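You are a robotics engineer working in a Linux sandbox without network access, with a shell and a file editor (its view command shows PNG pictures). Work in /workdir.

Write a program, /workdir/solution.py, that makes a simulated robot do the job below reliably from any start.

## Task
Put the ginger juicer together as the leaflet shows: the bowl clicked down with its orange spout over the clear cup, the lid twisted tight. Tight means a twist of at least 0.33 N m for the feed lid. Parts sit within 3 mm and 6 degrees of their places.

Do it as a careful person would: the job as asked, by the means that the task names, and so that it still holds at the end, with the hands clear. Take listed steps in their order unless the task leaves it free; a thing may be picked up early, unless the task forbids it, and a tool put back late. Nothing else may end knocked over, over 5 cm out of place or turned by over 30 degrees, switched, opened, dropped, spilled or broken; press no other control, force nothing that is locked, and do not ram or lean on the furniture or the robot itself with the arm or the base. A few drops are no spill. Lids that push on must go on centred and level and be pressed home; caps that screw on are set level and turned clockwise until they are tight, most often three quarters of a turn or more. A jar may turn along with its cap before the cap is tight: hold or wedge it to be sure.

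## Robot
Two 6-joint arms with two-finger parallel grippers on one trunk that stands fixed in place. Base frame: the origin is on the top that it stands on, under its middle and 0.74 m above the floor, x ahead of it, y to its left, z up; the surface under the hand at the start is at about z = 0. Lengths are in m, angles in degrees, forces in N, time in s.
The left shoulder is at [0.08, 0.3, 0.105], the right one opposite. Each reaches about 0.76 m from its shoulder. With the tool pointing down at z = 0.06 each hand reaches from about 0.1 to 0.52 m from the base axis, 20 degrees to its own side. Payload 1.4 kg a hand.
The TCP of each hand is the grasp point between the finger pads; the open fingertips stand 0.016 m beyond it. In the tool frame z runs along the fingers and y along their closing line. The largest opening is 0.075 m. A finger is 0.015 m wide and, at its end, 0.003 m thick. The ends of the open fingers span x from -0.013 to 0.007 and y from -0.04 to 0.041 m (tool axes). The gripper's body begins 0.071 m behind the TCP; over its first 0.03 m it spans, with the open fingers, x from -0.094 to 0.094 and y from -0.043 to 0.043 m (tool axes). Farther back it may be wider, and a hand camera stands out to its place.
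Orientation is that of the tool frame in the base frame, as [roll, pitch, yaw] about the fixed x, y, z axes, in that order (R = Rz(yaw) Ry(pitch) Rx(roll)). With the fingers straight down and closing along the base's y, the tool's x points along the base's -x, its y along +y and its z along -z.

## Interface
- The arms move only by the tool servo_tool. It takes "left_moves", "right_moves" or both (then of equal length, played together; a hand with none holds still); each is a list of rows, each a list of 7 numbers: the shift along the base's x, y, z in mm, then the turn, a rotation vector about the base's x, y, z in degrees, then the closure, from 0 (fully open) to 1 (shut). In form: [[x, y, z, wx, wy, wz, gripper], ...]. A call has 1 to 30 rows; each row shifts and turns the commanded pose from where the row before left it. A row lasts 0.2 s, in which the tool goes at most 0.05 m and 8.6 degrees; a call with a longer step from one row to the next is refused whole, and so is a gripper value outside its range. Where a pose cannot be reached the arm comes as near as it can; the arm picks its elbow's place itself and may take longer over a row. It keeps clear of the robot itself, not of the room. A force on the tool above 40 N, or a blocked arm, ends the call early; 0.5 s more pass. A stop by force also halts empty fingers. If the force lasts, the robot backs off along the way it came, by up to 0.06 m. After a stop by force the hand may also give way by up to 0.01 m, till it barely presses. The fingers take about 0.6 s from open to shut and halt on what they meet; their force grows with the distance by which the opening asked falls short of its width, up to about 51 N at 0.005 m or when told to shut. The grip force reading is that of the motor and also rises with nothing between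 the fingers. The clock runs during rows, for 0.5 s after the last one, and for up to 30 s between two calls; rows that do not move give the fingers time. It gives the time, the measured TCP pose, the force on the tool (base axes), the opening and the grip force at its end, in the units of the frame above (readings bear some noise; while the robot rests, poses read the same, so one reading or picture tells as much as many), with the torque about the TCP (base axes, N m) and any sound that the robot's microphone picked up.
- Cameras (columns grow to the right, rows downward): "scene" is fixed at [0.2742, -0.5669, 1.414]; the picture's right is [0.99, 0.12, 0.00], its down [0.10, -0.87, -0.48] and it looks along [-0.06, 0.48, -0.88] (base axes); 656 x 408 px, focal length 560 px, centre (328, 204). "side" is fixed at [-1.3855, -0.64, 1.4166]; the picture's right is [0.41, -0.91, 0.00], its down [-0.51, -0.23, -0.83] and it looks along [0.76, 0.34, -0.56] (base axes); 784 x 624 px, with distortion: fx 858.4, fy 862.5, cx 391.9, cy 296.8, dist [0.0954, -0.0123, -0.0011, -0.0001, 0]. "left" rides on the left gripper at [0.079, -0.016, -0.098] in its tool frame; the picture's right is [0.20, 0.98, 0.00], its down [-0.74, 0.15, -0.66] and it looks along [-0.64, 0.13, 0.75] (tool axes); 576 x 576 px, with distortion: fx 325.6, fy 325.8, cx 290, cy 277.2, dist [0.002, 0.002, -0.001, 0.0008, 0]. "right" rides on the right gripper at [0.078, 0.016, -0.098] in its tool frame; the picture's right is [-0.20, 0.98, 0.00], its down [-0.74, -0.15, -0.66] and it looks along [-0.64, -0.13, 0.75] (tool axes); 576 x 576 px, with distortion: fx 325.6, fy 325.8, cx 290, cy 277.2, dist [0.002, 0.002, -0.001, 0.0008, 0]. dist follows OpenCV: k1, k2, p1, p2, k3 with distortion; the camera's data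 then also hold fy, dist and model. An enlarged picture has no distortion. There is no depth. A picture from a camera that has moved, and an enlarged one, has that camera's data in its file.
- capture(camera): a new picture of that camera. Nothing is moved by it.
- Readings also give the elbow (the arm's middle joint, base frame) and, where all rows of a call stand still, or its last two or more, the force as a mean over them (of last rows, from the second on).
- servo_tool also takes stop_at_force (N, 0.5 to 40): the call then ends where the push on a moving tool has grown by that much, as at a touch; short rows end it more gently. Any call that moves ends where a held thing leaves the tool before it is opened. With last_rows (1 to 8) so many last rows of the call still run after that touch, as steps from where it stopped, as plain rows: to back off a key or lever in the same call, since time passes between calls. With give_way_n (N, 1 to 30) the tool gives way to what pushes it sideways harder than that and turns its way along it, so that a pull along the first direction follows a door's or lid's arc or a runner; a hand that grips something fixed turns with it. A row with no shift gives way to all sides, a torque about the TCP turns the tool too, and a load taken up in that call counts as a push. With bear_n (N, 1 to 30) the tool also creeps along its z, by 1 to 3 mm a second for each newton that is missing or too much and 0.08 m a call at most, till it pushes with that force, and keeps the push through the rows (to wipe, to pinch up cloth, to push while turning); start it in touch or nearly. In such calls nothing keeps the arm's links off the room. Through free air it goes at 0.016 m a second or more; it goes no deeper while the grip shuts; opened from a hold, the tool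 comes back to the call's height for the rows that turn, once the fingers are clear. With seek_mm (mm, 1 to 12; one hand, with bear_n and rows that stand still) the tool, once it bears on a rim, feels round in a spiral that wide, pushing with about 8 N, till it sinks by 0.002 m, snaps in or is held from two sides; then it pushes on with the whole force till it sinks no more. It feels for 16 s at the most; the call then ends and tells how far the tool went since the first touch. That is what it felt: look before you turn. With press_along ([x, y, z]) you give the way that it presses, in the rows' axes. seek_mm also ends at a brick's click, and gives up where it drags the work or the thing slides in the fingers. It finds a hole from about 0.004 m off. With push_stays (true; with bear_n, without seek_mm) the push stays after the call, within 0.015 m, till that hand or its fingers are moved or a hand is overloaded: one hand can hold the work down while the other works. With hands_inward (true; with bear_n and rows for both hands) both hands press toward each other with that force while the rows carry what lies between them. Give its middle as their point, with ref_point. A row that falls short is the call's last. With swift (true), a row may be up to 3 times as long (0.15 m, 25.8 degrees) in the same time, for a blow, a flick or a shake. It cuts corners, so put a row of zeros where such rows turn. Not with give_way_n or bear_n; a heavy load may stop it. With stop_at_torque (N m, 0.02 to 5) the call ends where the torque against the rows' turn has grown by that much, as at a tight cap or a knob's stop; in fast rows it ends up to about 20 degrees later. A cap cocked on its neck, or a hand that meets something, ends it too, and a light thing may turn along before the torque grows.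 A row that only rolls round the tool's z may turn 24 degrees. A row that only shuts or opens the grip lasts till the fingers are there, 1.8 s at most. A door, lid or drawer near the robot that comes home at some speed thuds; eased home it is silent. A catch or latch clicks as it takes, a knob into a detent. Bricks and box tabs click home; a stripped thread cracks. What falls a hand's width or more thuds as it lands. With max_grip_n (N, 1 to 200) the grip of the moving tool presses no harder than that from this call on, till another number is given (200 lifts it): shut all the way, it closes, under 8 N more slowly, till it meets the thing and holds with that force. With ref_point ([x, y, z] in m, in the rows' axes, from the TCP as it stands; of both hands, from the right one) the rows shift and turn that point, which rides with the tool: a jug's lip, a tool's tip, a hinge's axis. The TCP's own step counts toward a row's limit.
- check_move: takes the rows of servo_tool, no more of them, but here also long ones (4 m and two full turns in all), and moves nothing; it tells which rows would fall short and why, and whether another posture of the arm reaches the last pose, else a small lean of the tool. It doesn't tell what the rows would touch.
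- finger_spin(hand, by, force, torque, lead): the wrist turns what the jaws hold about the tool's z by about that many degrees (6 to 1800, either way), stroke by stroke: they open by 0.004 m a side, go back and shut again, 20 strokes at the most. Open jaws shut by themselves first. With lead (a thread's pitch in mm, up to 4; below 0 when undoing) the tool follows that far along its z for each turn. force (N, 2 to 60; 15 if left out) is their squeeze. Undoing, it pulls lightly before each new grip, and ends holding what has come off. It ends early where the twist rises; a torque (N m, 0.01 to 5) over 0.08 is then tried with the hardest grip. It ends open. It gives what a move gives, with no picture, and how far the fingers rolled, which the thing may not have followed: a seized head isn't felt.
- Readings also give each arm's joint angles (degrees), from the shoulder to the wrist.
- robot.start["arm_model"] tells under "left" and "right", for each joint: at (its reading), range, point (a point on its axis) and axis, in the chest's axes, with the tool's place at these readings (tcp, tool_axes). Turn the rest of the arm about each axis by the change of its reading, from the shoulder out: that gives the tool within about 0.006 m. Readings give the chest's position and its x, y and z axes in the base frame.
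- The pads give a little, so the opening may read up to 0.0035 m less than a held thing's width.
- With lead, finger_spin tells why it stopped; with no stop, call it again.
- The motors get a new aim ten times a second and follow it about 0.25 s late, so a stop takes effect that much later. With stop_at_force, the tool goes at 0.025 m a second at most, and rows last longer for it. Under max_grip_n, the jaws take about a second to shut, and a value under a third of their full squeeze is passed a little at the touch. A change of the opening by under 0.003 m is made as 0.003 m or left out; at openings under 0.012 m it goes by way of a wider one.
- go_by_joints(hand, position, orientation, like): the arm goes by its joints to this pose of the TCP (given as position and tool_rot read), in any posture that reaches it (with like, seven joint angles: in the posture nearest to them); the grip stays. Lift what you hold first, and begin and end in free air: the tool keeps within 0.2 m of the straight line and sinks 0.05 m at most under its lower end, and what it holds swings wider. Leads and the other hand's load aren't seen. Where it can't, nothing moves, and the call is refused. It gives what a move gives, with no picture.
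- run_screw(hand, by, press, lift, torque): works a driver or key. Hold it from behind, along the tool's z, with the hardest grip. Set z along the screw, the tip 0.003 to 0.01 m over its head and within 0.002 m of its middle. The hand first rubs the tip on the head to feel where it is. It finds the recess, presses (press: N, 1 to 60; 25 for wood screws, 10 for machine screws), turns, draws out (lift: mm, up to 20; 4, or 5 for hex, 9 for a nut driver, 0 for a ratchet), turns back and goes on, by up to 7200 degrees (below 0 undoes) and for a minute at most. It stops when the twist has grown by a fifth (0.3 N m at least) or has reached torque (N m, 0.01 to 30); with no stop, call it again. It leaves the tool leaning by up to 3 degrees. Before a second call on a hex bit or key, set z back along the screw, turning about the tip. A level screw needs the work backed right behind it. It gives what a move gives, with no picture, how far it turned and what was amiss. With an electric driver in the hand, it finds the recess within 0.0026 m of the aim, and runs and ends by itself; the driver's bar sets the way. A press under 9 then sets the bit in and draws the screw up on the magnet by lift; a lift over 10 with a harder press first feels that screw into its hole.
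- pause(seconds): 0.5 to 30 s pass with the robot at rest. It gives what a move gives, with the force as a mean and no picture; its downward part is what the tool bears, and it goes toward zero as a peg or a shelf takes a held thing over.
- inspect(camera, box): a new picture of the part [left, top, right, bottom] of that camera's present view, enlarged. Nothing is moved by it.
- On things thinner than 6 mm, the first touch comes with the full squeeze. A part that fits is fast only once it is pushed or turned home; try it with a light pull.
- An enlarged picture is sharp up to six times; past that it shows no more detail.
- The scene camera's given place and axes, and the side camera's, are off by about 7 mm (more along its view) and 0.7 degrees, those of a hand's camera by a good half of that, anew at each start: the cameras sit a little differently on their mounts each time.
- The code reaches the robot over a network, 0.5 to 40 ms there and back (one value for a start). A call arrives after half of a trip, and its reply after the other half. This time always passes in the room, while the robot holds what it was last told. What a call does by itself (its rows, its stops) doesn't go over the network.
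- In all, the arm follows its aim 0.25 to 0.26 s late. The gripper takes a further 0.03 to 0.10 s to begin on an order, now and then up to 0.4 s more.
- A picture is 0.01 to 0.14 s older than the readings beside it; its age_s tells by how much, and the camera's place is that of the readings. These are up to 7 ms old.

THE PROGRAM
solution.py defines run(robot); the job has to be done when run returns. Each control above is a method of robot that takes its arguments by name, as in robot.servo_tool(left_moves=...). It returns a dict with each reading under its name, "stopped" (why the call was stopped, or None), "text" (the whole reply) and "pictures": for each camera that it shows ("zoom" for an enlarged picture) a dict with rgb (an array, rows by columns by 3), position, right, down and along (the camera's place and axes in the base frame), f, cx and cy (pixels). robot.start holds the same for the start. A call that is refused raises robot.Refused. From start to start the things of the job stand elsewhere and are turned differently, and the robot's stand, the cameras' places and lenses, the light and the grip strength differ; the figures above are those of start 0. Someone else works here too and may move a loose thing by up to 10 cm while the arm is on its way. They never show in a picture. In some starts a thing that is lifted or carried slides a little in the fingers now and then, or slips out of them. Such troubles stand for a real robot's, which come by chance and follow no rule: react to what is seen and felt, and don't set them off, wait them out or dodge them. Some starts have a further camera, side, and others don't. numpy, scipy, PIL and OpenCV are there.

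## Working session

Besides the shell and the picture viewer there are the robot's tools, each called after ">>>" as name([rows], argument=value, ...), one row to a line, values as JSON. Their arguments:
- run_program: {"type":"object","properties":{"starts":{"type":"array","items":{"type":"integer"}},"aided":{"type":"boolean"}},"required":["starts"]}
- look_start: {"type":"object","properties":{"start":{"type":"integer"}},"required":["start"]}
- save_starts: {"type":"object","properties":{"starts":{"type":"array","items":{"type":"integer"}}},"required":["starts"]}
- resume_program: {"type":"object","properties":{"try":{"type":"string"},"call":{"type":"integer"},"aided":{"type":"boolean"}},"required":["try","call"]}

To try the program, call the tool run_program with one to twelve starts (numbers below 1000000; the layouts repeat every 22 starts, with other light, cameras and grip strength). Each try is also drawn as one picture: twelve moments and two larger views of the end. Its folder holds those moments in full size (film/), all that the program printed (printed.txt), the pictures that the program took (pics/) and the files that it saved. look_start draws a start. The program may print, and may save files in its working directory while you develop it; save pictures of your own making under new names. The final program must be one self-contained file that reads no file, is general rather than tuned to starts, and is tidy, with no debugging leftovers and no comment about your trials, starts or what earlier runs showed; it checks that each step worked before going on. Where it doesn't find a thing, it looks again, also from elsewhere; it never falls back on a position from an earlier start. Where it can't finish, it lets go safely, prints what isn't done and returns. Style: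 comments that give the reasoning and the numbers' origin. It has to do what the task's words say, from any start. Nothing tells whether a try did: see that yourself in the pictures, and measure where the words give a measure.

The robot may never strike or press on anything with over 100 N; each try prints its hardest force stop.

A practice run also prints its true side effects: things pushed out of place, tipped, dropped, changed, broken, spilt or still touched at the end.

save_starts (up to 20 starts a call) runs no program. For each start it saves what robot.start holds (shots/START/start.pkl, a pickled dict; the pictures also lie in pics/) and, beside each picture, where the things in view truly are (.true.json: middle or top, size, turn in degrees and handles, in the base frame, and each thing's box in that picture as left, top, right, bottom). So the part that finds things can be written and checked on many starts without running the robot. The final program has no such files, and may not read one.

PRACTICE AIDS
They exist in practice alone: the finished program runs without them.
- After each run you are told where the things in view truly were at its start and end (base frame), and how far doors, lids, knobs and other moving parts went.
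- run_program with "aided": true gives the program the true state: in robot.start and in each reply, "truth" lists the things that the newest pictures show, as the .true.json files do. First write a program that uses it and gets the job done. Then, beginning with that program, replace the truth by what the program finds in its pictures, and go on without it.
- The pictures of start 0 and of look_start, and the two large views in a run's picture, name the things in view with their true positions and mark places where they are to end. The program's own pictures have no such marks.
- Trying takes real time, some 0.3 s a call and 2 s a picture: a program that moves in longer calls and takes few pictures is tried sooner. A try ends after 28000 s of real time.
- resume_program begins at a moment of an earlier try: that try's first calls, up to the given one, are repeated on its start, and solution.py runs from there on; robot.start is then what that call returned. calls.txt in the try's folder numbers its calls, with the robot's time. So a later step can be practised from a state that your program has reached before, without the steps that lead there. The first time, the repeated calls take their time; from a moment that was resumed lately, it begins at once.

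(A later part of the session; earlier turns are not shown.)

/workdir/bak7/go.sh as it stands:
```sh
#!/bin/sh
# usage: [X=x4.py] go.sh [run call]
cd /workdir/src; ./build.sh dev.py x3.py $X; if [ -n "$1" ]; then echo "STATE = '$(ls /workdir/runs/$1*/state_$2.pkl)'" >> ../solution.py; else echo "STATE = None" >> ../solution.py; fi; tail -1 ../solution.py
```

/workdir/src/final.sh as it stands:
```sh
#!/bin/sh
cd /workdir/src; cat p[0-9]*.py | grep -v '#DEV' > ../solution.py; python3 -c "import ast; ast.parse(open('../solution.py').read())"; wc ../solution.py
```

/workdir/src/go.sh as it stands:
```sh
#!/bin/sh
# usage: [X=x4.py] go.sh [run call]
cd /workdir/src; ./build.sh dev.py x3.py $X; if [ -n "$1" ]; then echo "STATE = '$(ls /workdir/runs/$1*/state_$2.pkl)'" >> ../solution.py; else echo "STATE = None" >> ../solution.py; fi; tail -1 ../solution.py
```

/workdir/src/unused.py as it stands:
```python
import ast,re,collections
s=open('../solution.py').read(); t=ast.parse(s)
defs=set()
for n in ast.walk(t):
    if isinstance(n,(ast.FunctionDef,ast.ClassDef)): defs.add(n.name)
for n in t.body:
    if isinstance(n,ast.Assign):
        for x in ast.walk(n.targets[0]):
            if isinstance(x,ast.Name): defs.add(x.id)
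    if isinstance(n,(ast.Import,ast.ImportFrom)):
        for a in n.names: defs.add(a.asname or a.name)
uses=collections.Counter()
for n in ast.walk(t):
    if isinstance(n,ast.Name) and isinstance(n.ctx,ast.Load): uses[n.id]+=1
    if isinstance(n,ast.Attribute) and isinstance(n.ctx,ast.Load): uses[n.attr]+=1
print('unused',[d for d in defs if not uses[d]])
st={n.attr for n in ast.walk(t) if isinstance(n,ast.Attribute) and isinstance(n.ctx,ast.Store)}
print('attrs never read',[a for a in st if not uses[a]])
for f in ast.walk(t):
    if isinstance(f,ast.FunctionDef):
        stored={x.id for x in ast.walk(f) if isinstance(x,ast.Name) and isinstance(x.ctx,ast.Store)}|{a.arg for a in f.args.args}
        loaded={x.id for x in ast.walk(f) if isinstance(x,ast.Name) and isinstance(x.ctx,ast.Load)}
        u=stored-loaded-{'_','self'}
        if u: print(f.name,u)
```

```bash
cd /workdir/src; cat p8_job.py
```

```text
# ---------------------------------------------------------------------------------------------
# Taking and setting down
# ---------------------------------------------------------------------------------------------

# How a part may have slid between the pads: in their plane, and turning about their closing line.
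SLIDES = twist(grid(np.arange(-12, 13, 3) * MM, [0], np.arange(-6, 19, 3) * MM, [0], np.arange(-24, 25, 3) * DEG, [0]))
LEAST_SUPPORT = 0.2  # with less of its outline borne out, a part is not where it is thought to be


class Handling(Cell):
    def __init__(self, robot):
        super().__init__(robot)
        self.mounted = []
        self.lost = {}  # where each part was last that has slipped from the fingers or been moved

    def settle(self):
        """A picture is up to 0.14 s older than its readings, so the arms must be at rest for it."""
        reply = self.robot.pause(seconds=0.5)
        for arm in self.arms:
            arm.read(reply)

    def face(self, arm, points, wish, room=None):
        """Brings the camera to where it sees the most of these points; wish rates the postures further."""
        if arm.closure:
            arm.open_to(FULL_WIDTH)
        room = room or self.room(arm)
        postures = self.viewpoints(arm, points.mean(0)[None], (0.2, 0.42), (3, 75), 26)
        merit = 2 * self.in_sight(arm, postures, points).mean(1) + wish(postures)
        best = self.best_free(arm, postures, merit, room)
        eyes = arm.camera(postures[best])[:, None, None, :3, 3]
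        # Lines of sight start 60 mm out from the points, clear of the thing that these lie on.
        rays = points[::4, None] + np.arange(0.06, 0.2, 0.025)[:, None] * unit(eyes - points[::4, None])
        hidden = np.array([(np.minimum(room.distance(ray, room.tubes), room.distance_to_balls(ray, *room.others)) < 0)
                           .any(1).mean() for ray in rays])
        self.go_to_first(arm, postures[best[np.argsort(2 * hidden - merit[best])]])

    def recheck(self, name):
        """Whether a part and its neighbours are, in the views, where they were. Those that are not are lost."""
        # A move of 0.1 m can bring a thing within the hand's 0.15 m only from 0.25 m off.
        loose = {other: loose_spread(other, 4, 0.3 if on_table(pose) else 3) for other, pose in self.poses.items()
                 if other in PARTS and other not in self.mounted and length((pose - self.poses[name])[:3, 3]) < 0.25}
        result = fit(self.views, self.poses, loose, reach=6 * MM, camera_spread=spread(2, 0.4))
        gone = [other for other in loose if result.support[other] < LEAST_SUPPORT
                and (other == name or result.seen[other] > 0.6)]
        if name not in gone:
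            self.poses[name] = standing(result.poses[name]) if on_table(self.poses[name]) else result.poses[name]
        self.lost.update({other: self.poses.pop(other) for other in gone})
        return not gone

    def look_again(self, arm, name, near):
        """Takes a close look at a part, from a posture near the given one; whether all is as it was."""
        points = carry(self.poses[name], points_on(BULK[name]))
        self.face(arm, points, lambda postures: sharpness(arm.camera(postures), points[:1])[:, 0]
                  - length(postures - near) / (200 * DEG))
        self.views = self.pictures(arm)
        return self.recheck(name)

    def post_observer(self, arm, part, target, tools):
        """Brings the other camera beside the target, clear of the arm's way down to these tool frames.

        Returns the point that it is to watch, or None if there is no room for it.
        """
        observer = self.other(arm)
        room = self.room(observer)
        for posture in arm.posture(tools):
            room.add(arm, posture, arm.hand())
        mouth = raised(target, part.gates[0][0] * MM)
        ring = BULK[part.name][:, 3].max() * spin(2, TURNS[::3])[:, :, 0]
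        points = np.vstack([carry(mouth, ring + z * UP) for z in (-0.04, 0, 0.04)])
        own = unit((arm.camera() - target)[:2, 3])

        def wish(postures):
            # Best is close by, a little from above, and square to the other camera's line of sight.
            way = (observer.camera(postures) - mouth)[:, :3, 3]
            return -0.5 * abs(unit(way[:, :2]) @ own) - abs(unit(way)[:, 2] - 0.35) - 2 * length(way)

        try:
            self.face(observer, points, wish, room)
        except NoWay:
            return None
        return mouth[:3, 3] + 25 * MM * UP

    def measure(self, views, name, *guesses):
        """A part's pose and its support. With two cameras, the juicer serves as the gauge.

        Against a busy background a wrong pose may fit a little better than the true one, so the fit
        from a later, less likely guess counts only if it is clearly better.
        """
        gauges = ["base"] + [other for other in ("bowl", "cage", "lid") if other != name and other in self.mounted]
        options = dict(anchors=gauges) if len(views) > 1 else dict(camera_spread=spread(0, 0))
        pose, support = None, -1.0
        for guess in guesses:
            result = fit(views, {**self.poses, name: guess}, {name: loose_spread(name, 3, 2)}, **options)
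            if result.support[name] > 1.2 * support + 0.05:
                pose, support = result.poses[name], result.support[name]
        return pose, support

    def pictures(self, arm, focus=None):
        """The arm's own view and, given a point, the other camera's enlarged view of that."""
        self.settle()
        return [self.picture(arm)] + ([] if focus is None else [self.picture(self.other(arm), focus, 0.11)])

    def watch(self, arm, focus=None, trust=1.0):
        """Measures where the held part is, and so how it sits in the hand; whether it could be made out.

        With a trust under 1, a small change is put down in part to the error of the measure.
        """
        name, views, expected = arm.held.name, self.pictures(arm, focus), arm.load()
        if not arm.holds():
            raise Trouble(f"the {name} has slipped from the fingers")
        slid = arm.tool() @ np.vstack([np.eye(4)[None], SLIDES]) @ arm.grip
        scores = scan(views[:1], name, {name: expected}, inverse(expected) @ slid, 2 * MM)
        guesses = [expected, slid[scores.argmax()]] if scores.max() > 1.2 * scores[0] else [expected]
        pose, support = self.measure(views, name, *guesses)
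        if support > LEAST_SUPPORT:
            change = untwist(inverse(expected) @ pose)
            arm.grip = arm.grip @ twist(change * (trust if length(change[:3]) < 3 * MM else 1.0))
        return support > LEAST_SUPPORT

    def reach(self, arm, part, grip, short=0.0):
        """Brings the open fingers down round a part, or so much short of that; returns where the part is."""
        pose = self.poses[part.name]
        near = short_of(part, pose)
        arm.open_to(part.opening * MM)
        self.travel(arm, arm.over(near @ inverse(grip), headroom(part, pose, self.poses) - (near - pose)[2, 3]))
        arm.glide(arm.line(near @ inverse(grip)))
        if part.name not in self.mounted:
            # From so near, the camera gives the part's place in the hand's own terms.
            pose, support = self.measure(self.pictures(arm), part.name, pose)
            if support < LEAST_SUPPORT:
                raise Trouble(f"the {part.name} is no longer where it was")
        goal, back = raised(pose @ inverse(grip), short), unit((short_of(part, pose) - pose)[:3, 3])
        # Friction may leave the hand 7 mm off, but less with each try; a rim keeps it 10 mm short or more.
        for allowed in (2.8, 3.5, 6):
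            arm.glide(arm.line(goal))
            if abs((arm.tool() - goal)[:3, 3] @ back) < allowed * MM:
                return pose
        raise Trouble(f"the fingers do not get round the {part.name}")

    def grasp(self, arm, part, pose):
        del self.poses[part.name]
        arm.held, arm.grip, self.views = part, inverse(arm.tool()) @ pose, []
        arm.shut(part.force)
        if not arm.holds():
            raise Trouble(f"the fingers missed the {part.name}: they are {arm.width / MM:.0f} mm apart")

    def release(self, arm):
        """Takes the strain off the joints first, or the hand would spring aside with the part."""
        self.poses[arm.held.name] = arm.load()
        arm.glide([arm.q], learn=False)
        part, arm.held = arm.held, None
        arm.open_to(part.opening * MM)

    def withdraw(self, arm):
        """Rises straight up until the hand is clear, or as far as the joints allow."""
        postures = arm.line(arm.tool(arm.over(arm.tool(), 0.16)), step=5 * MM)
        gaps = self.room(arm).clearance(np.vstack([arm.q, postures]), arm.hand())
        count = np.minimum(gaps, TRAVEL_MARGIN + 2 * MM).argmax()
        if count:
            arm.glide(postures[:count], learn=False)

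    def take(self, arm, part, grip):
        """Picks a part up. False if it, or a neighbour, turned out to be elsewhere."""
        lift = headroom(part, self.poses[part.name], self.poses)
        if not self.look_again(arm, part.name, arm.over(self.poses[part.name] @ inverse(grip), lift)):
            return False
        self.grasp(arm, part, self.reach(arm, part, grip))
        arm.glide(arm.line(arm.tool(arm.over(arm.tool(), lift))))
        self.watch(arm)
        return True

    def rate_place(self, arm, part, place):
        """How freely the held part can be set down at a place, turned by each of TURNS."""
        return rate_grips(arm, self.other(arm), part, place, turned(arm.grip, -TURNS), self.poses)

    def bring(self, arm, part, target, any_way_round):
        """Carries the held part over the target; returns that, turned as suits the arm where this is free."""
        merit = within(self.rate_place(arm, part, target), part.swing)
        best = (2 * merit + within(merit, 1)).argmax() if any_way_round else 0
        if merit[best] < -0.1:
            raise NoWay(f"the {part.name} cannot be set down as it lies in the hand")
        target = turned(target, TURNS[best])
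        self.travel(arm, arm.over(target @ inverse(arm.grip), headroom(part, target, self.poses)))
        return target

    def put_down(self, arm, part, place, any_way_round=True):
        place = self.bring(arm, part, place, any_way_round)
        self.watch(arm)
        arm.carry_to(raised(place, 15 * MM))
        # Far from the base the table's height is known to 2 mm; the soft joints take up the rest.
        arm.carry_to(raised(place, -1 * MM), learn=False)
        self.release(arm)
        if not tipped(place):
            self.poses[part.name] = standing(self.poses[part.name])
        self.withdraw(arm)

    def put_aside(self, arm, part):
        """Sets the held part down where that is easiest: upright if its grip allows it, or else on its side."""
        for attitudes in (UPRIGHT, on_its_side(part.name)[::2]):
            places = free_places(part.name, self.poses, attitudes)
            merits = [self.rate_place(arm, part, place).max() for place in places]
            if max(merits) > 0:
                break
        self.put_down(arm, part, places[np.argmax(merits)])
```

```bash
cd /workdir/src; cat p9_job.py
```

```text
# ---------------------------------------------------------------------------------------------
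# The job
# ---------------------------------------------------------------------------------------------

def offset(pose, target):
    """How far a pose is off the target: across its axis, in height, and in lean."""
    way = (pose - target)[:3, 3]
    return length(way[:2]), way[2], lean(pose)


LID_TRAVEL = 3.5 * MM  # down its thread, from loose to tight


class Job(Handling):
    def __init__(self, robot):
        super().__init__(robot)
        self.twisted, self.free_run = 0.0, []  # how far the lid has been turned; the moments read while it ran free

    def pass_gate(self, arm, part, target, focus, gate, play):
        """Lines the held part up at this height over its place, then lowers it into what lies beneath."""
        depth = max(gate - 9.5 * MM, part.drop * MM)
        # The joints' friction is learnt over the first stages, so the last one ends within a millimetre.
        stages = [stage for stage in (32, 14, 6.5) if gate + (stage + 2) * MM < offset(arm.load(), target)[1]] + [0]
        for attempt in range(8):
            for stage in stages:
                arm.carry_to(raised(target, gate + stage * MM))
                seen = stage in (14, 0) and self.watch(arm, focus, trust=0.6 if attempt else 1.0)
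            stages = (12, 6, 0)
            across, _, tilt = offset(arm.load(), target)
            if seen and across < play * (1 + 0.15 * attempt) and tilt < 2 * DEG:
                if depth < gate:
                    arm.carry_to(raised(target, depth), learn=False)
                print('GATE', part.name, attempt, round((offset(arm.load(), target)[1] - depth) / MM, 1)) #DEV
                if offset(arm.load(), target)[1] < depth + 3.5 * MM:
                    return
        raise Trouble(f"the {part.name} does not go in")

    def meet_hexagon(self, arm, target):
        """Sets the auger on the shaft's hexagon; returns the target turned to match.

        The auger rests 21 mm over its place until it is within 12 degrees of the hexagon's turn.
        """
        # To and fro and ever more firmly, since it may catch on the very edge of that play.
        for count, angle in enumerate(np.r_[0:28:7, 28:-28:-7, -28:29:7] * DEG):
            arm.carry_to(raised(turned(target, angle), 21 * MM), push=4 + count / 5, learn=False)
            if offset(arm.load(), target)[1] < 17.5 * MM:
                break
        else:
            raise Trouble("the auger does not find the shaft's hexagon")
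        print('HEX', angle / DEG, offset(arm.load(), target)[1] / MM) #DEV
        # To get to the middle of that play: lightly held, so that the fingers slip, on to its end, then back by half.
        way = -1 if angle > 0 else 1
        arm.carry_to(raised(turned(target, angle), 6 * MM), learn=False)
        arm.shut(12)
        arm.carry_to(raised(turned(target, angle + way * 28 * DEG), 4 * MM), learn=False)
        print('HEX end', arm.moment, arm.width / MM); JOB.robot.capture(camera=self.other(arm).name); print(true_rel('auger')) #DEV
        return turned(target, angle + way * 15 * DEG)

    def sits(self, arm, part, target, focus):
        """Whether the part that has been let go lies in its place."""
        pose, support = self.measure(self.pictures(arm, focus), part.name, target, self.poses[part.name])
        # Its top is what shows best. A part that is held up by a rim lies 4 mm or more too high.
        top = frame(p=height_of(part.name) * UP)
        across, height, tilt = offset(pose @ top, target @ top)
        turn = abs(wrap(heading(pose) - heading(target))) * (part.name == "bowl")
        print('SITS', part.name, across / MM, height / MM, tilt / DEG, support) #DEV
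        good = (support > LEAST_SUPPORT and across < 4.5 * MM and abs(height) < 3.5 * MM
                and tilt < part.slant * DEG and turn < 5 * DEG)
        self.poses[part.name] = target if good or part.name in self.mounted else pose
        return good

    def set_in(self, arm, part):
        """Takes the held part to its place and lets it go there; whether it has come to sit."""
        target = self.bring(arm, part, place_of(part.name, self.poses["base"]), part.name != "bowl")
        heights = np.array([0, 0.5]) * headroom(part, target, self.poses)
        focus = self.post_observer(arm, part, target, raised(target, heights) @ inverse(arm.grip))
        self.watch(arm)
        for gate, play in part.gates:
            self.pass_gate(arm, part, target, focus, gate * MM, play * MM)
        if part.name == "auger":
            target = self.meet_hexagon(arm, target)
        if part.drop < part.gates[-1][0]:
            arm.carry_to(raised(target, part.drop * MM), learn=False)
        self.release(arm)
        self.withdraw(arm)
        return self.sits(arm, part, target, focus)

    def mount(self, part):
        """Takes a part to its place, or one stage nearer; whether it is there."""
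        self.get_ready()
        if part.name in self.mounted:
            return True
        try:
            part, arm, grip, stopover = plan(self.arms, part, self.poses)
        except NoWay:
            # It may have been mistaken, or a neighbour that seems to be in the way may have gone.
            self.lost[part.name], self.views = self.poses.pop(part.name), []
            self.get_ready()
            self.recheck(part.name)
            raise
        print('PLAN', part.name, arm.name, round(180 - lean(grip) / DEG), None if stopover is None else stopover[:2, 3]) #DEV
        if self.take(arm, part, grip):
            if stopover is not None:
                self.put_down(arm, part, stopover, part.name != "bowl")
            elif self.set_in(arm, part):
                self.mounted.append(part.name)
        return part.name in self.mounted

    def click_bowl(self):
        """Pushes the bowl down until its catch is heard. That takes about 20 N, or 30 N as commanded."""
        def clicked():
            return any("snap" in arm.heard for arm in self.arms)

        self.get_ready()
        if not clicked():
            merit = rate_both(self.arms, BOWL_FLOOR, self.poses["bowl"], self.poses)
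            arm, grip = best_grip(self.arms, BOWL_FLOOR, merit)
            tool = self.reach(arm, BOWL_FLOOR, grip, short=5 * MM) @ inverse(grip)
            for push in (15, 24, 32, 40, 48):
                arm.glide(arm.line(tool), push=push, learn=False)
                print('PUSH', push, arm.force, arm.heard) #DEV
                if clicked():
                    break
            arm.glide(arm.line(raised(tool, 10 * MM)), learn=False)
        return clicked()

    def stroke(self, arm):
        """Turns the held lid clockwise by up to 80 degrees; whether its stop was felt.

        The lid runs free for 60 degrees. Over the next 30 its twist grows to about 0.35 N m, and
        there it stops hard. The joints' friction shows in the reading, so the free run is the zero.
        """
        held, angle, stiff = arm.load(), 0.0, 0.0
        while angle < 78 * DEG:
            # At the stop, each degree adds 0.3 N m.
            step = (8 if self.twisted < 40 * DEG else 4 if stiff == 0 and self.twisted < 76 * DEG else 1.5) * DEG
            angle, self.twisted = angle + step, self.twisted + step
            # The hand follows the lid down its thread.
            arm.carry_to(raised(turned(held, -angle), (arm.load() - held)[2, 3]), push=3, learn=False)
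            moment = arm.moment[2] + np.cross((arm.tool() - held)[:3, 3], arm.force)[2]
            if self.twisted < 42 * DEG:
                self.free_run.append(moment)
            twisting = moment - min(np.median(self.free_run), 0.25)  # friction alone stays under 0.25 N m
            stiff = stiff + step if twisting > 0.3 else 0.0
            print(f'TWIST {self.twisted / DEG:.0f} read {wrap(heading(held) - heading(arm.load())) / DEG:.0f} z {(arm.load() - held)[2, 3] / MM:.1f} M {moment:.2f} {twisting:.2f}', arm.force) #DEV
            # Weak fingers slip at the stop before they reach 0.65 N m.
            if twisting > 0.65 or (stiff > 30 * DEG and twisting > 0.4):
                return True
        return False

    def tighten_lid(self):
        """Turns the lid, stroke by stroke, up to its stop; whether it is tight and level."""
        lid = PARTS["lid"]
        if not self.mount(lid):
            return False
        # A stroke of 80 degrees is 4 columns to either side of its middle.
        arm, grip = best_grip(self.arms, lid, within(rate_both(self.arms, lid, self.poses["lid"], self.poses), 4))
        grip = turned(grip, -40 * DEG)
        start = self.reach(arm, lid, grip)
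        for _ in range(4):
            self.grasp(arm, lid, start)
            stopped = self.stroke(arm)
            if stopped and self.twisted < 45 * DEG:
                # So early a stop means that it is cocked: it is turned back, to be set on anew.
                arm.carry_to(start, learn=False)
                self.release(arm)
                self.mounted.remove("lid")
                self.twisted, self.free_run = 0.0, []
                raise Trouble("the lid jams")
            self.release(arm)
            if stopped:
                self.withdraw(arm)
                tight = raised(place_of("lid", self.poses["base"]), -LID_TRAVEL)
                return self.sits(arm, lid, tight, self.post_observer(arm, lid, tight, arm.tool()[None]))
            back = np.linspace(wrap(heading(self.poses["lid"]) - heading(start)), 0, 20)
            arm.glide(arm.posture(turned(start, back[1:]) @ inverse(grip)))
        return False

    def clear_hands(self):
        """Gets both hands empty and out of the way, whatever has gone before."""
        for arm in self.arms:
            name = arm.held and arm.held.name
            if name in self.mounted:
                self.release(arm)
            elif name and not arm.holds():
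                self.release(arm)
                self.lost[name] = self.poses.pop(name)
            self.withdraw(arm)
        for arm in self.arms:
            if arm.held:
                with suppress(NoWay):
                    self.park(self.other(arm))
                self.put_aside(arm, arm.held)
        self.park_both()
        return True

    def get_ready(self):
        """Clears the hands and finds whatever is not known."""
        self.clear_hands()
        # Bold things come first, since what is found cannot be mistaken for a later one.
        for name in ("leaflet", "lid", "cage", "strainer", "pulp cup", "bowl", "pusher", "auger", "juice cup"):
            if name in self.lost:
                self.seek(name, around(self.lost[name][:3, 3], 0.14), fallen=True)
                del self.lost[name]
            elif name not in self.poses:
                self.seek(name, LEAFLET_AREA if name == "leaflet" else TABLE)
        self.park_both()

    def steps(self):
        yield "find the juicer's base", self.survey
        for part in PARTS.values():
            yield f"set the {part.name} in its place", partial(self.mount, part)
            if part.name == "bowl":
                yield "click the bowl down", self.click_bowl
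            if part.name == "lid":
                yield "twist the lid tight", self.tighten_lid

    def carry_out(self, text, step):
        """Repeats a step until it reports that it has worked; whether it did."""
        for _ in range(10):
            try:
                if step():
                    return True
            except (Trouble, self.robot.Refused) as trouble:
                print(f"Trying to {text}: {trouble}.")
        return False


def run(robot):
    job = Job(robot)
    steps = list(job.steps())
    while steps and job.carry_out(*steps[0]):
        steps.pop(0)
    if not job.carry_out("take the hands clear", job.clear_hands):
        steps.append(("take the hands clear", None))
    print("Not done: " + "; ".join(text for text, _ in steps) + "." if steps else "The juicer is put together.")
```

```bash
cd /workdir/src; ./go.sh; cat rep.sh
```

```text
STATE = None
#!/bin/sh
# short report of run dirs
cd /workdir/runs; for d in "$@"; do echo "== $d"; grep -v "^  \[" $d/dbg.txt | grep -v "^TWIST\|^HEX e\|^| true" | awk '{printf "%s; ", $0}' | sed -E 's/([0-9]\.[0-9])[0-9]+/\1/g; s/== checkpoint [^:]*: call ([0-9]+);/\n[\1]/g; s/(GATE|SITS|PLAN) (juice cup|pulp cup|bowl|cage|strainer|auger|pusher|lid)/\1 \2/g; s/GATE [a-z ]+/G/g; s/SITS [a-z ]+/S /g; s/ None//g; s/PLAN //g; s/\[[- 0-9.]+\] ;//g' | tr -d '\n' | cut -c1-1500; echo; done
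```

>>> run_program(starts=[149,136,132,133,134,135], aided=true)

```text
start 149: the program ran to its end; ended at 1292 s after 640 calls; force stops 0; side effects: none; picture: runs/047_start149/film.png
truly, at the start (base frame, m): pulp cup middle [0.094, 0.102, 0.04], turned 38.0 degrees; juice cup middle [0.158, 0.332, 0.04], turned 106.0 degrees; wiper cage middle [0.168, 0.458, 0.035], turned -33.0 degrees; cone strainer middle [0.132, -0.072, 0.04], turned 134.0 degrees; juicer auger middle [0.461, 0.021, 0.041], turned -94.0 degrees; juicer pusher middle [0.448, 0.133, 0.042], turned 91.0 degrees; juicer bowl middle [0.431, 0.457, 0.033], turned -174.0 degrees; feed lid middle [0.488, -0.159, 0.05], turned 154.0 degrees; juicer base middle [0.33, 0.145, 0.076], turned -90.0 degrees; cross bar middle [0.44, -0.42, 0.012], turned -87.0 degrees; drip pan middle [0.281, -0.396, 0.015], turned -65.0 degrees; juicer leaflet middle [0.612, 0.161, 0.133], turned -90.0 degrees; honey press frame middle [0.33, -0.605, 0.08], turned -90.0 degrees; spindle rest middle [0.462, -0.635, 0.02], turned -90.0 degrees; honey press leaflet middle [0.619, -0.605, 0.133], turned -90.0 degrees
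truly, at the end (base frame, m): pulp cup middle [0.329, 0.253, 0.052], turned 18.0 degrees; juice cup middle [0.329, 0.038, 0.052], turned 76.0 degrees; wiper cage middle [0.33, 0.144, 0.155], turned -81.0 degrees; cone strainer middle [0.329, 0.145, 0.16], turned -154.0 degrees; juicer pusher middle [0.329, 0.145, 0.258], turned 1.0 degrees; juicer bowl middle [0.33, 0.146, 0.148], turned -90.0 degrees; feed lid middle [0.33, 0.145, 0.221], turned 113.0 degrees; honey press frame middle [0.33, -0.605, 0.08], turned -90.0 degrees; spindle rest middle [0.462, -0.635, 0.02], turned -90.0 degrees; comb basket middle [0.3, -0.81, 0.04], turned -90.0 degrees; walnut tray middle [0.22, 0.8, 0.014], turned -90.0 degrees; drip pan middle [0.281, -0.396, 0.015], turned -65.0 degrees; pressing plate middle [0.43, -0.805, 0.024], turned -90.0 degrees; cross bar middle [0.44, -0.42, 0.012], turned -87.0 degrees; honey press leaflet middle [0.619, -0.605, 0.133], turned -90.0 degrees
[585] Trying to set the pusher in its place: the pusher cannot be set down as it lies in the hand.
[640] The juicer is put together.

start 136: the program ran to its end; ended at 1340 s after 644 calls; force stops 0; side effects: none; picture: runs/047_start136/film.png
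truly, at the start (base frame, m): pulp cup middle [0.085, 0.084, 0.04], turned 106.0 degrees; juice cup middle [0.182, 0.33, 0.04], turned 80.0 degrees; wiper cage middle [0.2, 0.452, 0.035], turned 97.0 degrees; cone strainer middle [0.171, -0.132, 0.04], turned 104.0 degrees; juicer auger middle [0.463, 0.098, 0.041], turned 83.0 degrees; juicer pusher middle [0.183, 0.23, 0.042], turned 10.0 degrees; juicer bowl middle [0.429, 0.387, 0.033], turned -81.0 degrees; feed lid middle [0.383, -0.116, 0.05], turned 117.0 degrees; juicer base middle [0.33, 0.145, 0.076], turned -90.0 degrees; cross bar middle [0.44, -0.42, 0.012], turned -87.0 degrees; drip pan middle [0.281, -0.396, 0.015], turned -65.0 degrees; juicer leaflet middle [0.619, 0.145, 0.133], turned -90.0 degrees; honey press frame middle [0.33, -0.605, 0.08], turned -90.0 degrees; spindle rest middle [0.462, -0.635, 0.02], turned -90.0 degrees; honey press leaflet middle [0.619, -0.605, 0.133], turned -90.0 degrees
truly, at the end (base frame, m): pulp cup middle [0.33, 0.251, 0.052], turned 90.0 degrees; juice cup middle [0.329, 0.037, 0.052], turned -84.0 degrees; wiper cage middle [0.331, 0.146, 0.155], turned 44.0 degrees; cone strainer middle [0.33, 0.145, 0.16], turned 141.0 degrees; juicer auger middle [0.33, 0.145, 0.165], turned 148.0 degrees; juicer pusher middle [0.329, 0.144, 0.258], turned -98.0 degrees; juicer bowl middle [0.33, 0.146, 0.148], turned -92.0 degrees; feed lid middle [0.33, 0.145, 0.221], turned -2.0 degrees; honey press frame middle [0.33, -0.605, 0.08], turned -90.0 degrees; spindle rest middle [0.462, -0.635, 0.02], turned -90.0 degrees; comb basket middle [0.3, -0.81, 0.04], turned -90.0 degrees; walnut tray middle [0.22, 0.8, 0.014], turned -90.0 degrees; pressing plate middle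 [0.43, -0.805, 0.024], turned -90.0 degrees; drip pan middle [0.281, -0.396, 0.015], turned -65.0 degrees; cross bar middle [0.44, -0.42, 0.012], turned -87.0 degrees; honey press leaflet middle [0.619, -0.605, 0.133], turned -90.0 degrees
[644] The juicer is put together.

start 132: the program ran to its end; ended at 1097 s after 525 calls; force stops 0; side effects: none; picture: runs/047_start132/film.png
truly, at the start (base frame, m): pulp cup middle [0.168, -0.106, 0.04], turned -41.0 degrees; juice cup middle [0.204, 0.24, 0.04], turned -98.0 degrees; wiper cage middle [0.204, 0.394, 0.035], turned 160.0 degrees; cone strainer middle [0.285, -0.097, 0.04], turned -77.0 degrees; juicer auger middle [0.467, 0.026, 0.041], turned -99.0 degrees; juicer pusher middle [0.103, 0.055, 0.042], turned 109.0 degrees; juicer bowl middle [0.432, 0.357, 0.033], turned -88.0 degrees; feed lid middle [0.489, -0.185, 0.05], turned 1.0 degrees; cross bar middle [0.44, -0.42, 0.012], turned -87.0 degrees; juicer base middle [0.33, 0.145, 0.076], turned -90.0 degrees; drip pan middle [0.281, -0.396, 0.015], turned -65.0 degrees; juicer leaflet middle [0.619, 0.145, 0.133], turned -90.0 degrees; honey press frame middle [0.33, -0.605, 0.08], turned -90.0 degrees; spindle rest middle [0.462, -0.635, 0.02], turned -90.0 degrees; honey press leaflet middle [0.619, -0.605, 0.133], turned -90.0 degrees
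truly, at the end (base frame, m): pulp cup middle [0.33, 0.253, 0.052], turned -11.0 degrees; juice cup middle [0.329, 0.036, 0.052], turned -69.0 degrees; wiper cage middle [0.33, 0.144, 0.155], turned 79.0 degrees; cone strainer middle [0.331, 0.145, 0.16], turned -93.0 degrees; juicer auger middle [0.33, 0.145, 0.165], turned -150.0 degrees; juicer pusher middle [0.33, 0.145, 0.258], turned -172.0 degrees; juicer bowl middle [0.33, 0.146, 0.148], turned -90.0 degrees; feed lid middle [0.33, 0.145, 0.221], turned -40.0 degrees; honey press frame middle [0.33, -0.605, 0.08], turned -90.0 degrees; spindle rest middle [0.462, -0.635, 0.02], turned -90.0 degrees; comb basket middle [0.3, -0.81, 0.04], turned -90.0 degrees; drip pan middle [0.281, -0.396, 0.015], turned -65.0 degrees; cross bar middle [0.44, -0.42, 0.012], turned -87.0 degrees; walnut tray middle [0.22, 0.8, 0.014], turned -90.0 degrees; pressing plate middle [0.43, -0.805, 0.024], turned -90.0 degrees; honey press leaflet middle [0.619, -0.605, 0.133], turned -90.0 degrees
[525] The juicer is put together.

start 133: the program ran to its end; ended at 1140 s after 541 calls; force stops 0; side effects: none; picture: runs/047_start133/film.png
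truly, at the start (base frame, m): pulp cup middle [0.109, -0.119, 0.04], turned -80.0 degrees; juice cup middle [0.183, 0.138, 0.04], turned 43.0 degrees; wiper cage middle [0.248, 0.252, 0.035], turned -176.0 degrees; cone strainer middle [0.207, -0.286, 0.04], turned -125.0 degrees; juicer auger middle [0.461, -0.077, 0.041], turned -171.0 degrees; juicer pusher middle [0.123, -0.023, 0.042], turned -128.0 degrees; juicer bowl middle [0.482, 0.246, 0.033], turned 171.0 degrees; feed lid middle [0.525, -0.374, 0.05], turned 64.0 degrees; juicer base middle [0.33, -0.055, 0.076], turned -90.0 degrees; juicer leaflet middle [0.619, -0.055, 0.133], turned -90.0 degrees; drip pan middle [0.281, -0.596, 0.015], turned -65.0 degrees; cross bar middle [0.44, -0.62, 0.012], turned -87.0 degrees; walnut tray middle [0.22, 0.6, 0.014], turned -90.0 degrees
truly, at the end (base frame, m): pulp cup middle [0.331, 0.053, 0.052], turned -48.0 degrees; juice cup middle [0.33, -0.164, 0.052], turned 34.0 degrees; wiper cage middle [0.329, -0.055, 0.155], turned 116.0 degrees; cone strainer middle [0.329, -0.055, 0.16], turned -108.0 degrees; juicer auger middle [0.33, -0.054, 0.165], turned 148.0 degrees; juicer pusher middle [0.329, -0.055, 0.258], turned -78.0 degrees; juicer bowl middle [0.33, -0.054, 0.148], turned -91.0 degrees; feed lid middle [0.33, -0.055, 0.221], turned 16.0 degrees; drip pan middle [0.281, -0.596, 0.015], turned -65.0 degrees; walnut tray middle [0.22, 0.6, 0.014], turned -90.0 degrees; cross bar middle [0.44, -0.62, 0.012], turned -87.0 degrees; honey press frame middle [0.33, -0.805, 0.08], turned -90.0 degrees; spindle rest middle [0.462, -0.835, 0.02], turned -90.0 degrees; honey press leaflet middle [0.619, -0.805, 0.133], turned -90.0 degrees
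[541] The juicer is put together.

start 134: the program ran to its end; ended at 1140 s after 550 calls; force stops 0; side effects: none; picture: runs/047_start134/film.png
truly, at the start (base frame, m): pulp cup middle [0.467, 0.186, 0.04], turned -79.0 degrees; juice cup middle [0.109, 0.019, 0.04], turned -98.0 degrees; wiper cage middle [0.189, 0.4, 0.035], turned -12.0 degrees; cone strainer middle [0.287, -0.089, 0.04], turned -36.0 degrees; juicer auger middle [0.47, 0.069, 0.041], turned -97.0 degrees; juicer pusher middle [0.159, 0.172, 0.042], turned 131.0 degrees; juicer bowl middle [0.431, 0.363, 0.033], turned -89.0 degrees; feed lid middle [0.516, -0.192, 0.05], turned 31.0 degrees; juicer base middle [0.33, 0.145, 0.076], turned -90.0 degrees; cross bar middle [0.44, -0.42, 0.012], turned -87.0 degrees; drip pan middle [0.281, -0.396, 0.015], turned -65.0 degrees; juicer leaflet middle [0.619, 0.145, 0.133], turned -90.0 degrees; honey press frame middle [0.33, -0.605, 0.08], turned -90.0 degrees; spindle rest middle [0.462, -0.635, 0.02], turned -90.0 degrees; honey press leaflet middle [0.619, -0.605, 0.133], turned -90.0 degrees
truly, at the end (base frame, m): pulp cup middle [0.329, 0.252, 0.052], turned -84.0 degrees; juice cup middle [0.33, 0.038, 0.052], turned -154.0 degrees; wiper cage middle [0.331, 0.145, 0.155], turned -114.0 degrees; cone strainer middle [0.329, 0.144, 0.16], turned 14.0 degrees; juicer auger middle [0.329, 0.145, 0.165], turned -31.0 degrees; juicer pusher middle [0.329, 0.145, 0.258], turned 81.0 degrees; juicer bowl middle [0.33, 0.146, 0.148], turned -90.0 degrees; feed lid middle [0.33, 0.145, 0.221], turned -8.0 degrees; honey press frame middle [0.33, -0.605, 0.08], turned -90.0 degrees; spindle rest middle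 [0.462, -0.635, 0.02], turned -90.0 degrees; comb basket middle [0.3, -0.81, 0.04], turned -90.0 degrees; drip pan middle [0.281, -0.396, 0.015], turned -65.0 degrees; walnut tray middle [0.22, 0.8, 0.014], turned -90.0 degrees; cross bar middle [0.44, -0.42, 0.012], turned -87.0 degrees; pressing plate middle [0.43, -0.805, 0.024], turned -90.0 degrees; honey press leaflet middle [0.619, -0.605, 0.133], turned -90.0 degrees
[177] MOVED bowl between 176 and 177: [0.431, 0.363, 0.033] -> [0.349, 0.417, 0.033] tilt 0 mounted False
[179] Trying to set the bowl in its place: the bowl is no longer where it was.
[198] MOVED:   [198] find bowl in 4 views: (19.1,270.5,1.4) lean(-0.0,-0.0) yaw -12.6 | true[198] (19,272,0..66) tilt 0 yaw -12
[550] The juicer is put together.

start 135: the program ran to its end; ended at 1098 s after 524 calls; force stops 0; side effects: none; picture: runs/047_start135/film.png
truly, at the start (base frame, m): pulp cup middle [0.102, -0.172, 0.04], turned -23.0 degrees; juice cup middle [0.161, 0.034, 0.04], turned -139.0 degrees; wiper cage middle [0.253, 0.343, 0.035], turned 155.0 degrees; cone strainer middle [0.27, -0.205, 0.04], turned -90.0 degrees; juicer auger middle [0.464, -0.098, 0.041], turned -85.0 degrees; juicer pusher middle [0.155, 0.16, 0.042], turned -96.0 degrees; juicer bowl middle [0.418, 0.3, 0.033], turned -82.0 degrees; feed lid middle [0.419, -0.233, 0.05], turned -67.0 degrees; drip pan middle [0.281, -0.496, 0.015], turned -65.0 degrees; cross bar middle [0.44, -0.52, 0.012], turned -87.0 degrees; juicer base middle [0.33, 0.045, 0.076], turned -90.0 degrees; juicer leaflet middle [0.619, 0.045, 0.133], turned -90.0 degrees; honey press frame middle [0.33, -0.705, 0.08], turned -90.0 degrees
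truly, at the end (base frame, m): pulp cup middle [0.329, 0.152, 0.052], turned 17.0 degrees; juice cup middle [0.329, -0.063, 0.052], turned -129.0 degrees; wiper cage middle [0.33, 0.044, 0.155], turned 63.0 degrees; cone strainer middle [0.331, 0.045, 0.16], turned -50.0 degrees; juicer auger middle [0.33, 0.045, 0.165], turned -87.0 degrees; juicer pusher middle [0.329, 0.046, 0.258], turned -155.0 degrees; juicer bowl middle [0.33, 0.046, 0.148], turned -91.0 degrees; feed lid middle [0.33, 0.045, 0.221], turned -107.0 degrees; honey press frame middle [0.33, -0.705, 0.08], turned -90.0 degrees; drip pan middle [0.281, -0.496, 0.015], turned -65.0 degrees; walnut tray middle [0.22, 0.7, 0.014], turned -90.0 degrees; cross bar middle [0.44, -0.52, 0.012], turned -87.0 degrees; spindle rest middle [0.462, -0.735, 0.02], turned -90.0 degrees; honey press leaflet middle [0.619, -0.705, 0.133], turned -90.0 degrees; comb basket middle [0.3, -0.91, 0.04], turned -90.0 degrees; pressing plate middle [0.43, -0.905, 0.024], turned -90.0 degrees
[524] The juicer is put together.
```

```bash
cd /workdir/src; ./rep.sh 047_start149 047_start136; tail -60 ../runs/047_start149/dbg.txt | cut -c1-260
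```

```text
== 047_start149
[72] juice cup left 5 [0.2  0.2]; juice cup right 60; G1 0.9; S 0.4 0.2 1.3 0.5; [148] pulp cup left 40; G6 -0.1; S 1.3 -0.0 2.0 0.4; [229] bowl left 30 [0.4 0.4]; bowl left 30; G0 -0.8; G1 -1.0; S 0.1 0.9 0.2 0.4; [311] PUSH 15  PUSH 24 [ 0.7 -0.7 28.9] heard: snap; [323] cage left 40; G0 1.7; S 0.8 0.1 0.1 0.6; [365] strainer left 45; G0 -0.2; G0 -0.3; S 0.2 -0.2 0.2 0.5; [414] auger left 55; G0 1.1; HEX 0.0 13.8; S 0.6 0.0 0.3 0.3; [465] lid right 60; G1 0.2; S 0.3 0.1 0.1 0.5; [515] S 0.2 -0.5 0.2 0.5; [564] pusher right 65; Trying to set the pusher in its place: the pusher cannot be set down as it lies in the hand.; pusher left 60; G0 0.5; S 1.3 -0.2 0.2 0.8; [636] [640] The juicer is put together.; 

== 047_start136
[72] juice cup left 15 [0.1 0.0]; juice cup right 55; G1 0.8; S 0.6 1.2 4.5 0.2; juice cup right 50; G0 1.6; S 0.4 0.2 0.3 0.4; [191] pulp cup left 45; G2 0.9; S 1.4 -0.5 2.4 0.4; [249] bowl left 25; G1 -2.4; G1 -1.0; S 0.2 1.2 0.1 0.4; [310] PUSH 15  PUSH 24 [-1.6  1.1 21.2] heard: snap; [322] cage left 40; G0 0.0; S 0.9 0.1 0.1 0.5; [366] strainer left 40; G0 -1.1; G0 -0.7; S 0.5 -0.6 0.8 0.4; [414] auger left 45; G0 1.4; HEX 7.0 9.8; S 0.7 0.3 0.3 0.3; [465] lid left 50; G1 -0.4; S 0.7 0.2 0.2 0.6; [515] S 1.0 0.1 0.3 0.5; [566] pusher right 55 [ 0.4 -0.1]; pusher left 60; G0 0.9; S 0.5 -0.1 0.1 0.8; [640] [644] The juicer is put together.; 

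  [481] reach lid (158.9,-304.8,2.0) lean(-0.3,0.2) yaw 90.4 sup 0.62/0.6 moved 2.8mm 0.4d  | true[481] (158,-304,0..100) tilt 0 yaw -116
  [486] watch lid (159.3,-304.1,123.7) lean(0.0,0.5) yaw 90.8 sup 0.60/0.7 moved 1.0mm 0.0d  | true[486] (158,-302,120..222) tilt 1 yaw -116
  [493] watch lid (-4.5,0.3,234.0) lean(0.3,0.0) yaw 140.6 sup 0.37/0.7 moved 0.1mm 0.1d  | true[493] (-3,0,232..333) tilt 1 yaw -66
  [498] watch lid (-2.3,2.2,190.4) lean(0.6,0.9) yaw 140.4 sup 0.56/1.6 moved 2.6mm 0.4d base:0.48/0.3 bowl:0.50/0.9 cage:0.39/1.0 | true[498] (-1,2,189..292) tilt 1 yaw -66
  [503] watch lid (-3.1,1.8,181.5) lean(0.2,-0.0) yaw 140.4 sup 0.60/1.6 moved 1.5mm 0.1d base:0.50/0.3 bowl:0.27/0.9 cage:0.32/1.0 | true[503] (-3,1,181..282) tilt 0 yaw -66
  [509] watch lid (-1.8,0.4,182.1) lean(-0.0,0.2) yaw 140.1 sup 0.59/1.6 moved 1.5mm 0.1d base:0.50/0.3 bowl:0.26/0.9 cage:0.33/1.0 | true[509] (-2,1,182..283) tilt 0 yaw -66
GATE lid 1 0.2
  [515] sits lid (-0.2,0.1,175.1) lean(-0.1,-0.1) yaw 140.0 sup 0.57/1.4 moved 0.3mm 0.2d base:0.51/0.3 bowl:0.26/0.9 cage:0.32/1.0 | true[515] (0,0,175..275) tilt 0 yaw -66
  [515] sits lid (-0.2,0.2,175.2) lean(-0.1,-0.1) yaw 140.1 sup 0.57/1.4 moved 7.1mm 0.3d base:0.51/0.3 bowl:0.26/0.9 cage:0.32/1.0 | true[515] (0,0,175..275) tilt 0 yaw -66
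SITS lid 0.3379802749811752 0.1368804601346585 0.15384848342264273 0.5737999556401877
== checkpoint set the lid in its place cpu 124: call 515
TWIST 8 read 8 z -1.0 M 0.17 0.00 [6.8 3.9 4.8]
TWIST 16 read 16 z -1.5 M 0.13 -0.02 [6.8 4.2 5.3]
TWIST 24 read 25 z -1.9 M 0.14 0.00 [6.4 5.  4.8]
TWIST 32 read 32 z -1.8 M 0.12 -0.01 [6.  6.1 6.3]
TWIST 40 read 41 z -2.5 M 0.12 -0.00 [5.4 5.8 4. ]
TWIST 44 read 44 z -2.6 M 0.14 0.01 [ 0.2 -2.2 -1. ]
TWIST 48 read 48 z -2.9 M 0.16 0.04 [-0.6 -4.9  0.1]
TWIST 52 read 52 z -3.3 M 0.19 0.07 [-1.4 -7.1  1.1]
TWIST 56 read 56 z -3.4 M 0.20 0.07 [-1.8 -7.8 -0.3]
TWIST 60 read 60 z -3.5 M 0.20 0.07 [-1.2 -7.5  0.6]
TWIST 64 read 64 z -3.5 M 0.24 0.11 [-0.8 -7.9  0.1]
TWIST 68 read 68 z -3.7 M 0.29 0.16 [-0.4 -8.2  0.1]
TWIST 72 read 72 z -3.9 M 0.40 0.28 [-1.1 -9.6 -0.3]
TWIST 76 read 76 z -4.1 M 0.41 0.29 [ -0.3 -10.    0.7]
TWIST 78 read 77 z -4.1 M 0.48 0.35 [ 0.1 -9.2  0.3]
TWIST 79 read 79 z -4.3 M 0.46 0.33 [-1.5 -9.8  0.5]
TWIST 80 read 1 z -0.2 M 0.45 0.33 [7.2 3.5 6.4]
TWIST 82 read 2 z -0.2 M 0.47 0.34 [7.9 4.7 5.4]
TWIST 84 read 4 z -0.3 M 0.52 0.40 [8.1 4.1 6.5]
TWIST 85 read 6 z -0.3 M 0.50 0.37 [8.6 4.8 6.5]
TWIST 86 read 7 z -0.3 M 0.51 0.38 [8.4 5.1 5.9]
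TWIST 88 read 8 z -0.3 M 0.47 0.34 [7.6 5.7 6.5]
TWIST 89 read 10 z -0.6 M 0.50 0.38 [7.8 5.2 6.3]
TWIST 91 read 11 z -0.6 M 0.99 0.86 [5.1 1.7 2.7]
  [564] sits lid (0.2,-0.1,171.0) lean(-0.2,-0.1) yaw 0.0 sup 0.55/1.2 moved 0.6mm 0.2d base:0.60/0.2 bowl:0.33/1.0 cage:0.30/1.0 | true[564] (0,0,171..271) tilt 0 yaw -157
  [564] sits lid (0.2,-0.0,171.0) lean(-0.2,-0.1) yaw 129.1 sup 0.56/1.2 moved 3.5mm 0.6d base:0.60/0.2 bowl:0.33/1.0 cage:0.30/1.0 | true[564] (0,0,171..271) tilt 0 yaw -157
SITS lid 0.24237059472283937 -0.5076696290703397 0.20052402200079666 0.554755661629958
== checkpoint twist the lid tight cpu 127: call 564
PLAN pusher right 65 None
  [573] recheck pusher (117.7,-9.0,-0.4) lean(-0.0,-0.1) yaw 90.4 sup 0.70/1.0 moved 2.7mm 0.1d  | true[573] (118,-12,0..83) tilt 0 yaw -179
  [579] reach pusher (117.3,-11.0,2.0) lean(-0.3,-0.5) yaw 90.4 sup 0.76/0.8 moved 2.8mm 0.6d  | true[579] (118,-12,0..83) tilt 0 yaw -179
  [585] watch pusher (119.3,-10.9,134.3) lean(-1.5,-1.4) yaw 90.7 sup 0.77/0.9 moved 1.0mm 0.7d  | true[585] (118,-12,131..216) tilt 1 yaw -179
Trying to set the pusher in its place: the pusher cannot be set down as it lies in the hand.
  [589] watch pusher (95.5,-338.6,134.2) lean(-0.1,-0.1) yaw -9.6 sup 0.77/0.9 moved 0.2mm 0.2d  | true[589] (94,-336,132..216) tilt 1 yaw 81
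PLAN pusher left 60 None
  [601] recheck pusher (99.4,-336.8,0.5) lean(-0.1,0.1) yaw -9.6 sup 0.58/1.0 moved 1.2mm 0.1d  | true[601] (97,-335,0..83) tilt 0 yaw 81
  [607] reach pusher (96.5,-335.2,2.8) lean(-0.1,0.7) yaw -9.6 sup 0.73/0.9 moved 4.4mm 0.8d  | true[607] (97,-335,0..83) tilt 0 yaw 81
  [612] watch pusher (100.2,-334.6,129.3) lean(-1.1,0.5) yaw -9.7 sup 0.67/0.9 moved 3.8mm 1.0d  | true[612] (97,-336,126..209) tilt 1 yaw 81
  [612] watch pusher (99.8,-334.3,129.1) lean(-0.0,-0.2) yaw -9.8 sup 0.67/0.9 moved 3.0mm 5.4d  | true[612] (97,-336,126..209) tilt 1 yaw 81
  [619] watch pusher (-0.5,0.6,299.4) lean(0.0,0.0) yaw -0.0 sup 0.63/0.9 moved 0.4mm 0.3d  | true[619] (-1,0,298..383) tilt 1 yaw 91
  [623] watch pusher (-1.4,1.9,287.7) lean(1.1,-1.1) yaw 0.2 sup 0.66/1.4 moved 1.2mm 1.2d base:0.56/0.2 bowl:0.24/0.5 cage:0.35/0.6 lid:0.78/1.1 | true[623] (0,1,286..371) tilt 2 yaw 91
  [628] watch pusher (-1.4,-0.4,274.3) lean(0.4,0.0) yaw 0.1 sup 0.63/1.4 moved 0.4mm 0.1d base:0.59/0.2 bowl:0.25/0.5 cage:0.36/0.6 lid:0.79/1.2 | true[628] (-1,0,274..357) tilt 0 yaw 91
GATE pusher 0 0.5
  [636] sits pusher (-0.9,0.5,216.3) lean(-0.2,-0.0) yaw 0.0 sup 0.85/2.0 moved 1.1mm 0.2d base:0.54/0.2 bowl:0.25/0.5 cage:0.36/0.6 lid:0.74/1.2 | true[636] (-1,0,216..299) tilt 0 yaw 91
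  [636] sits pusher (-1.0,0.6,216.3) lean(-0.2,-0.1) yaw 0.2 sup 0.85/2.0 moved 2.1mm 0.3d base:0.54/0.2 bowl:0.25/0.5 cage:0.36/0.6 lid:0.74/1.2 | true[636] (-1,0,216..299) tilt 0 yaw 91
SITS pusher 1.3597933637038828 -0.20957301920865312 0.23781270837909144 0.8489955827727591
== checkpoint set the pusher in its place cpu 131: call 636
== checkpoint take the hands clear cpu 131: call 640
The juicer is put together.
```

View /workdir/runs/047_start149/film.png

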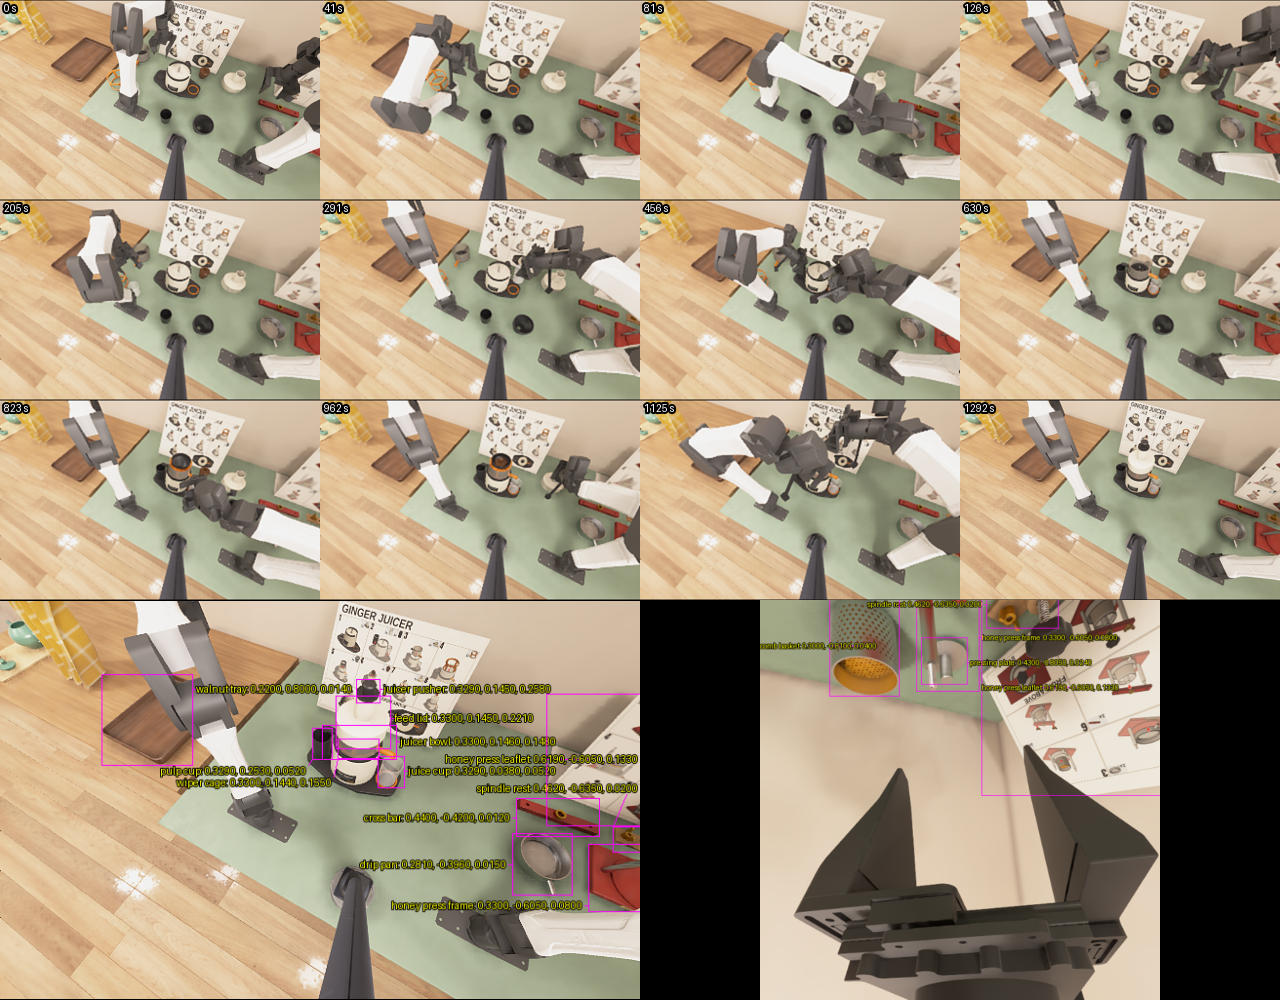

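```bash
cd /workdir/src; ./final.sh; awk 'length>120' ../solution.py | wc -l; python3 unused.py; grep -n "DEV\|truth\|open(" ../solution.py; mkdir -p ../bak9; cp p*.py ../bak9/; cp ../solution.py ../bak9/solution_final.py
```

```text
  1963  13550 102958 ../solution.py
0
unused ['run']
attrs never read []
hides {'eye'}
```

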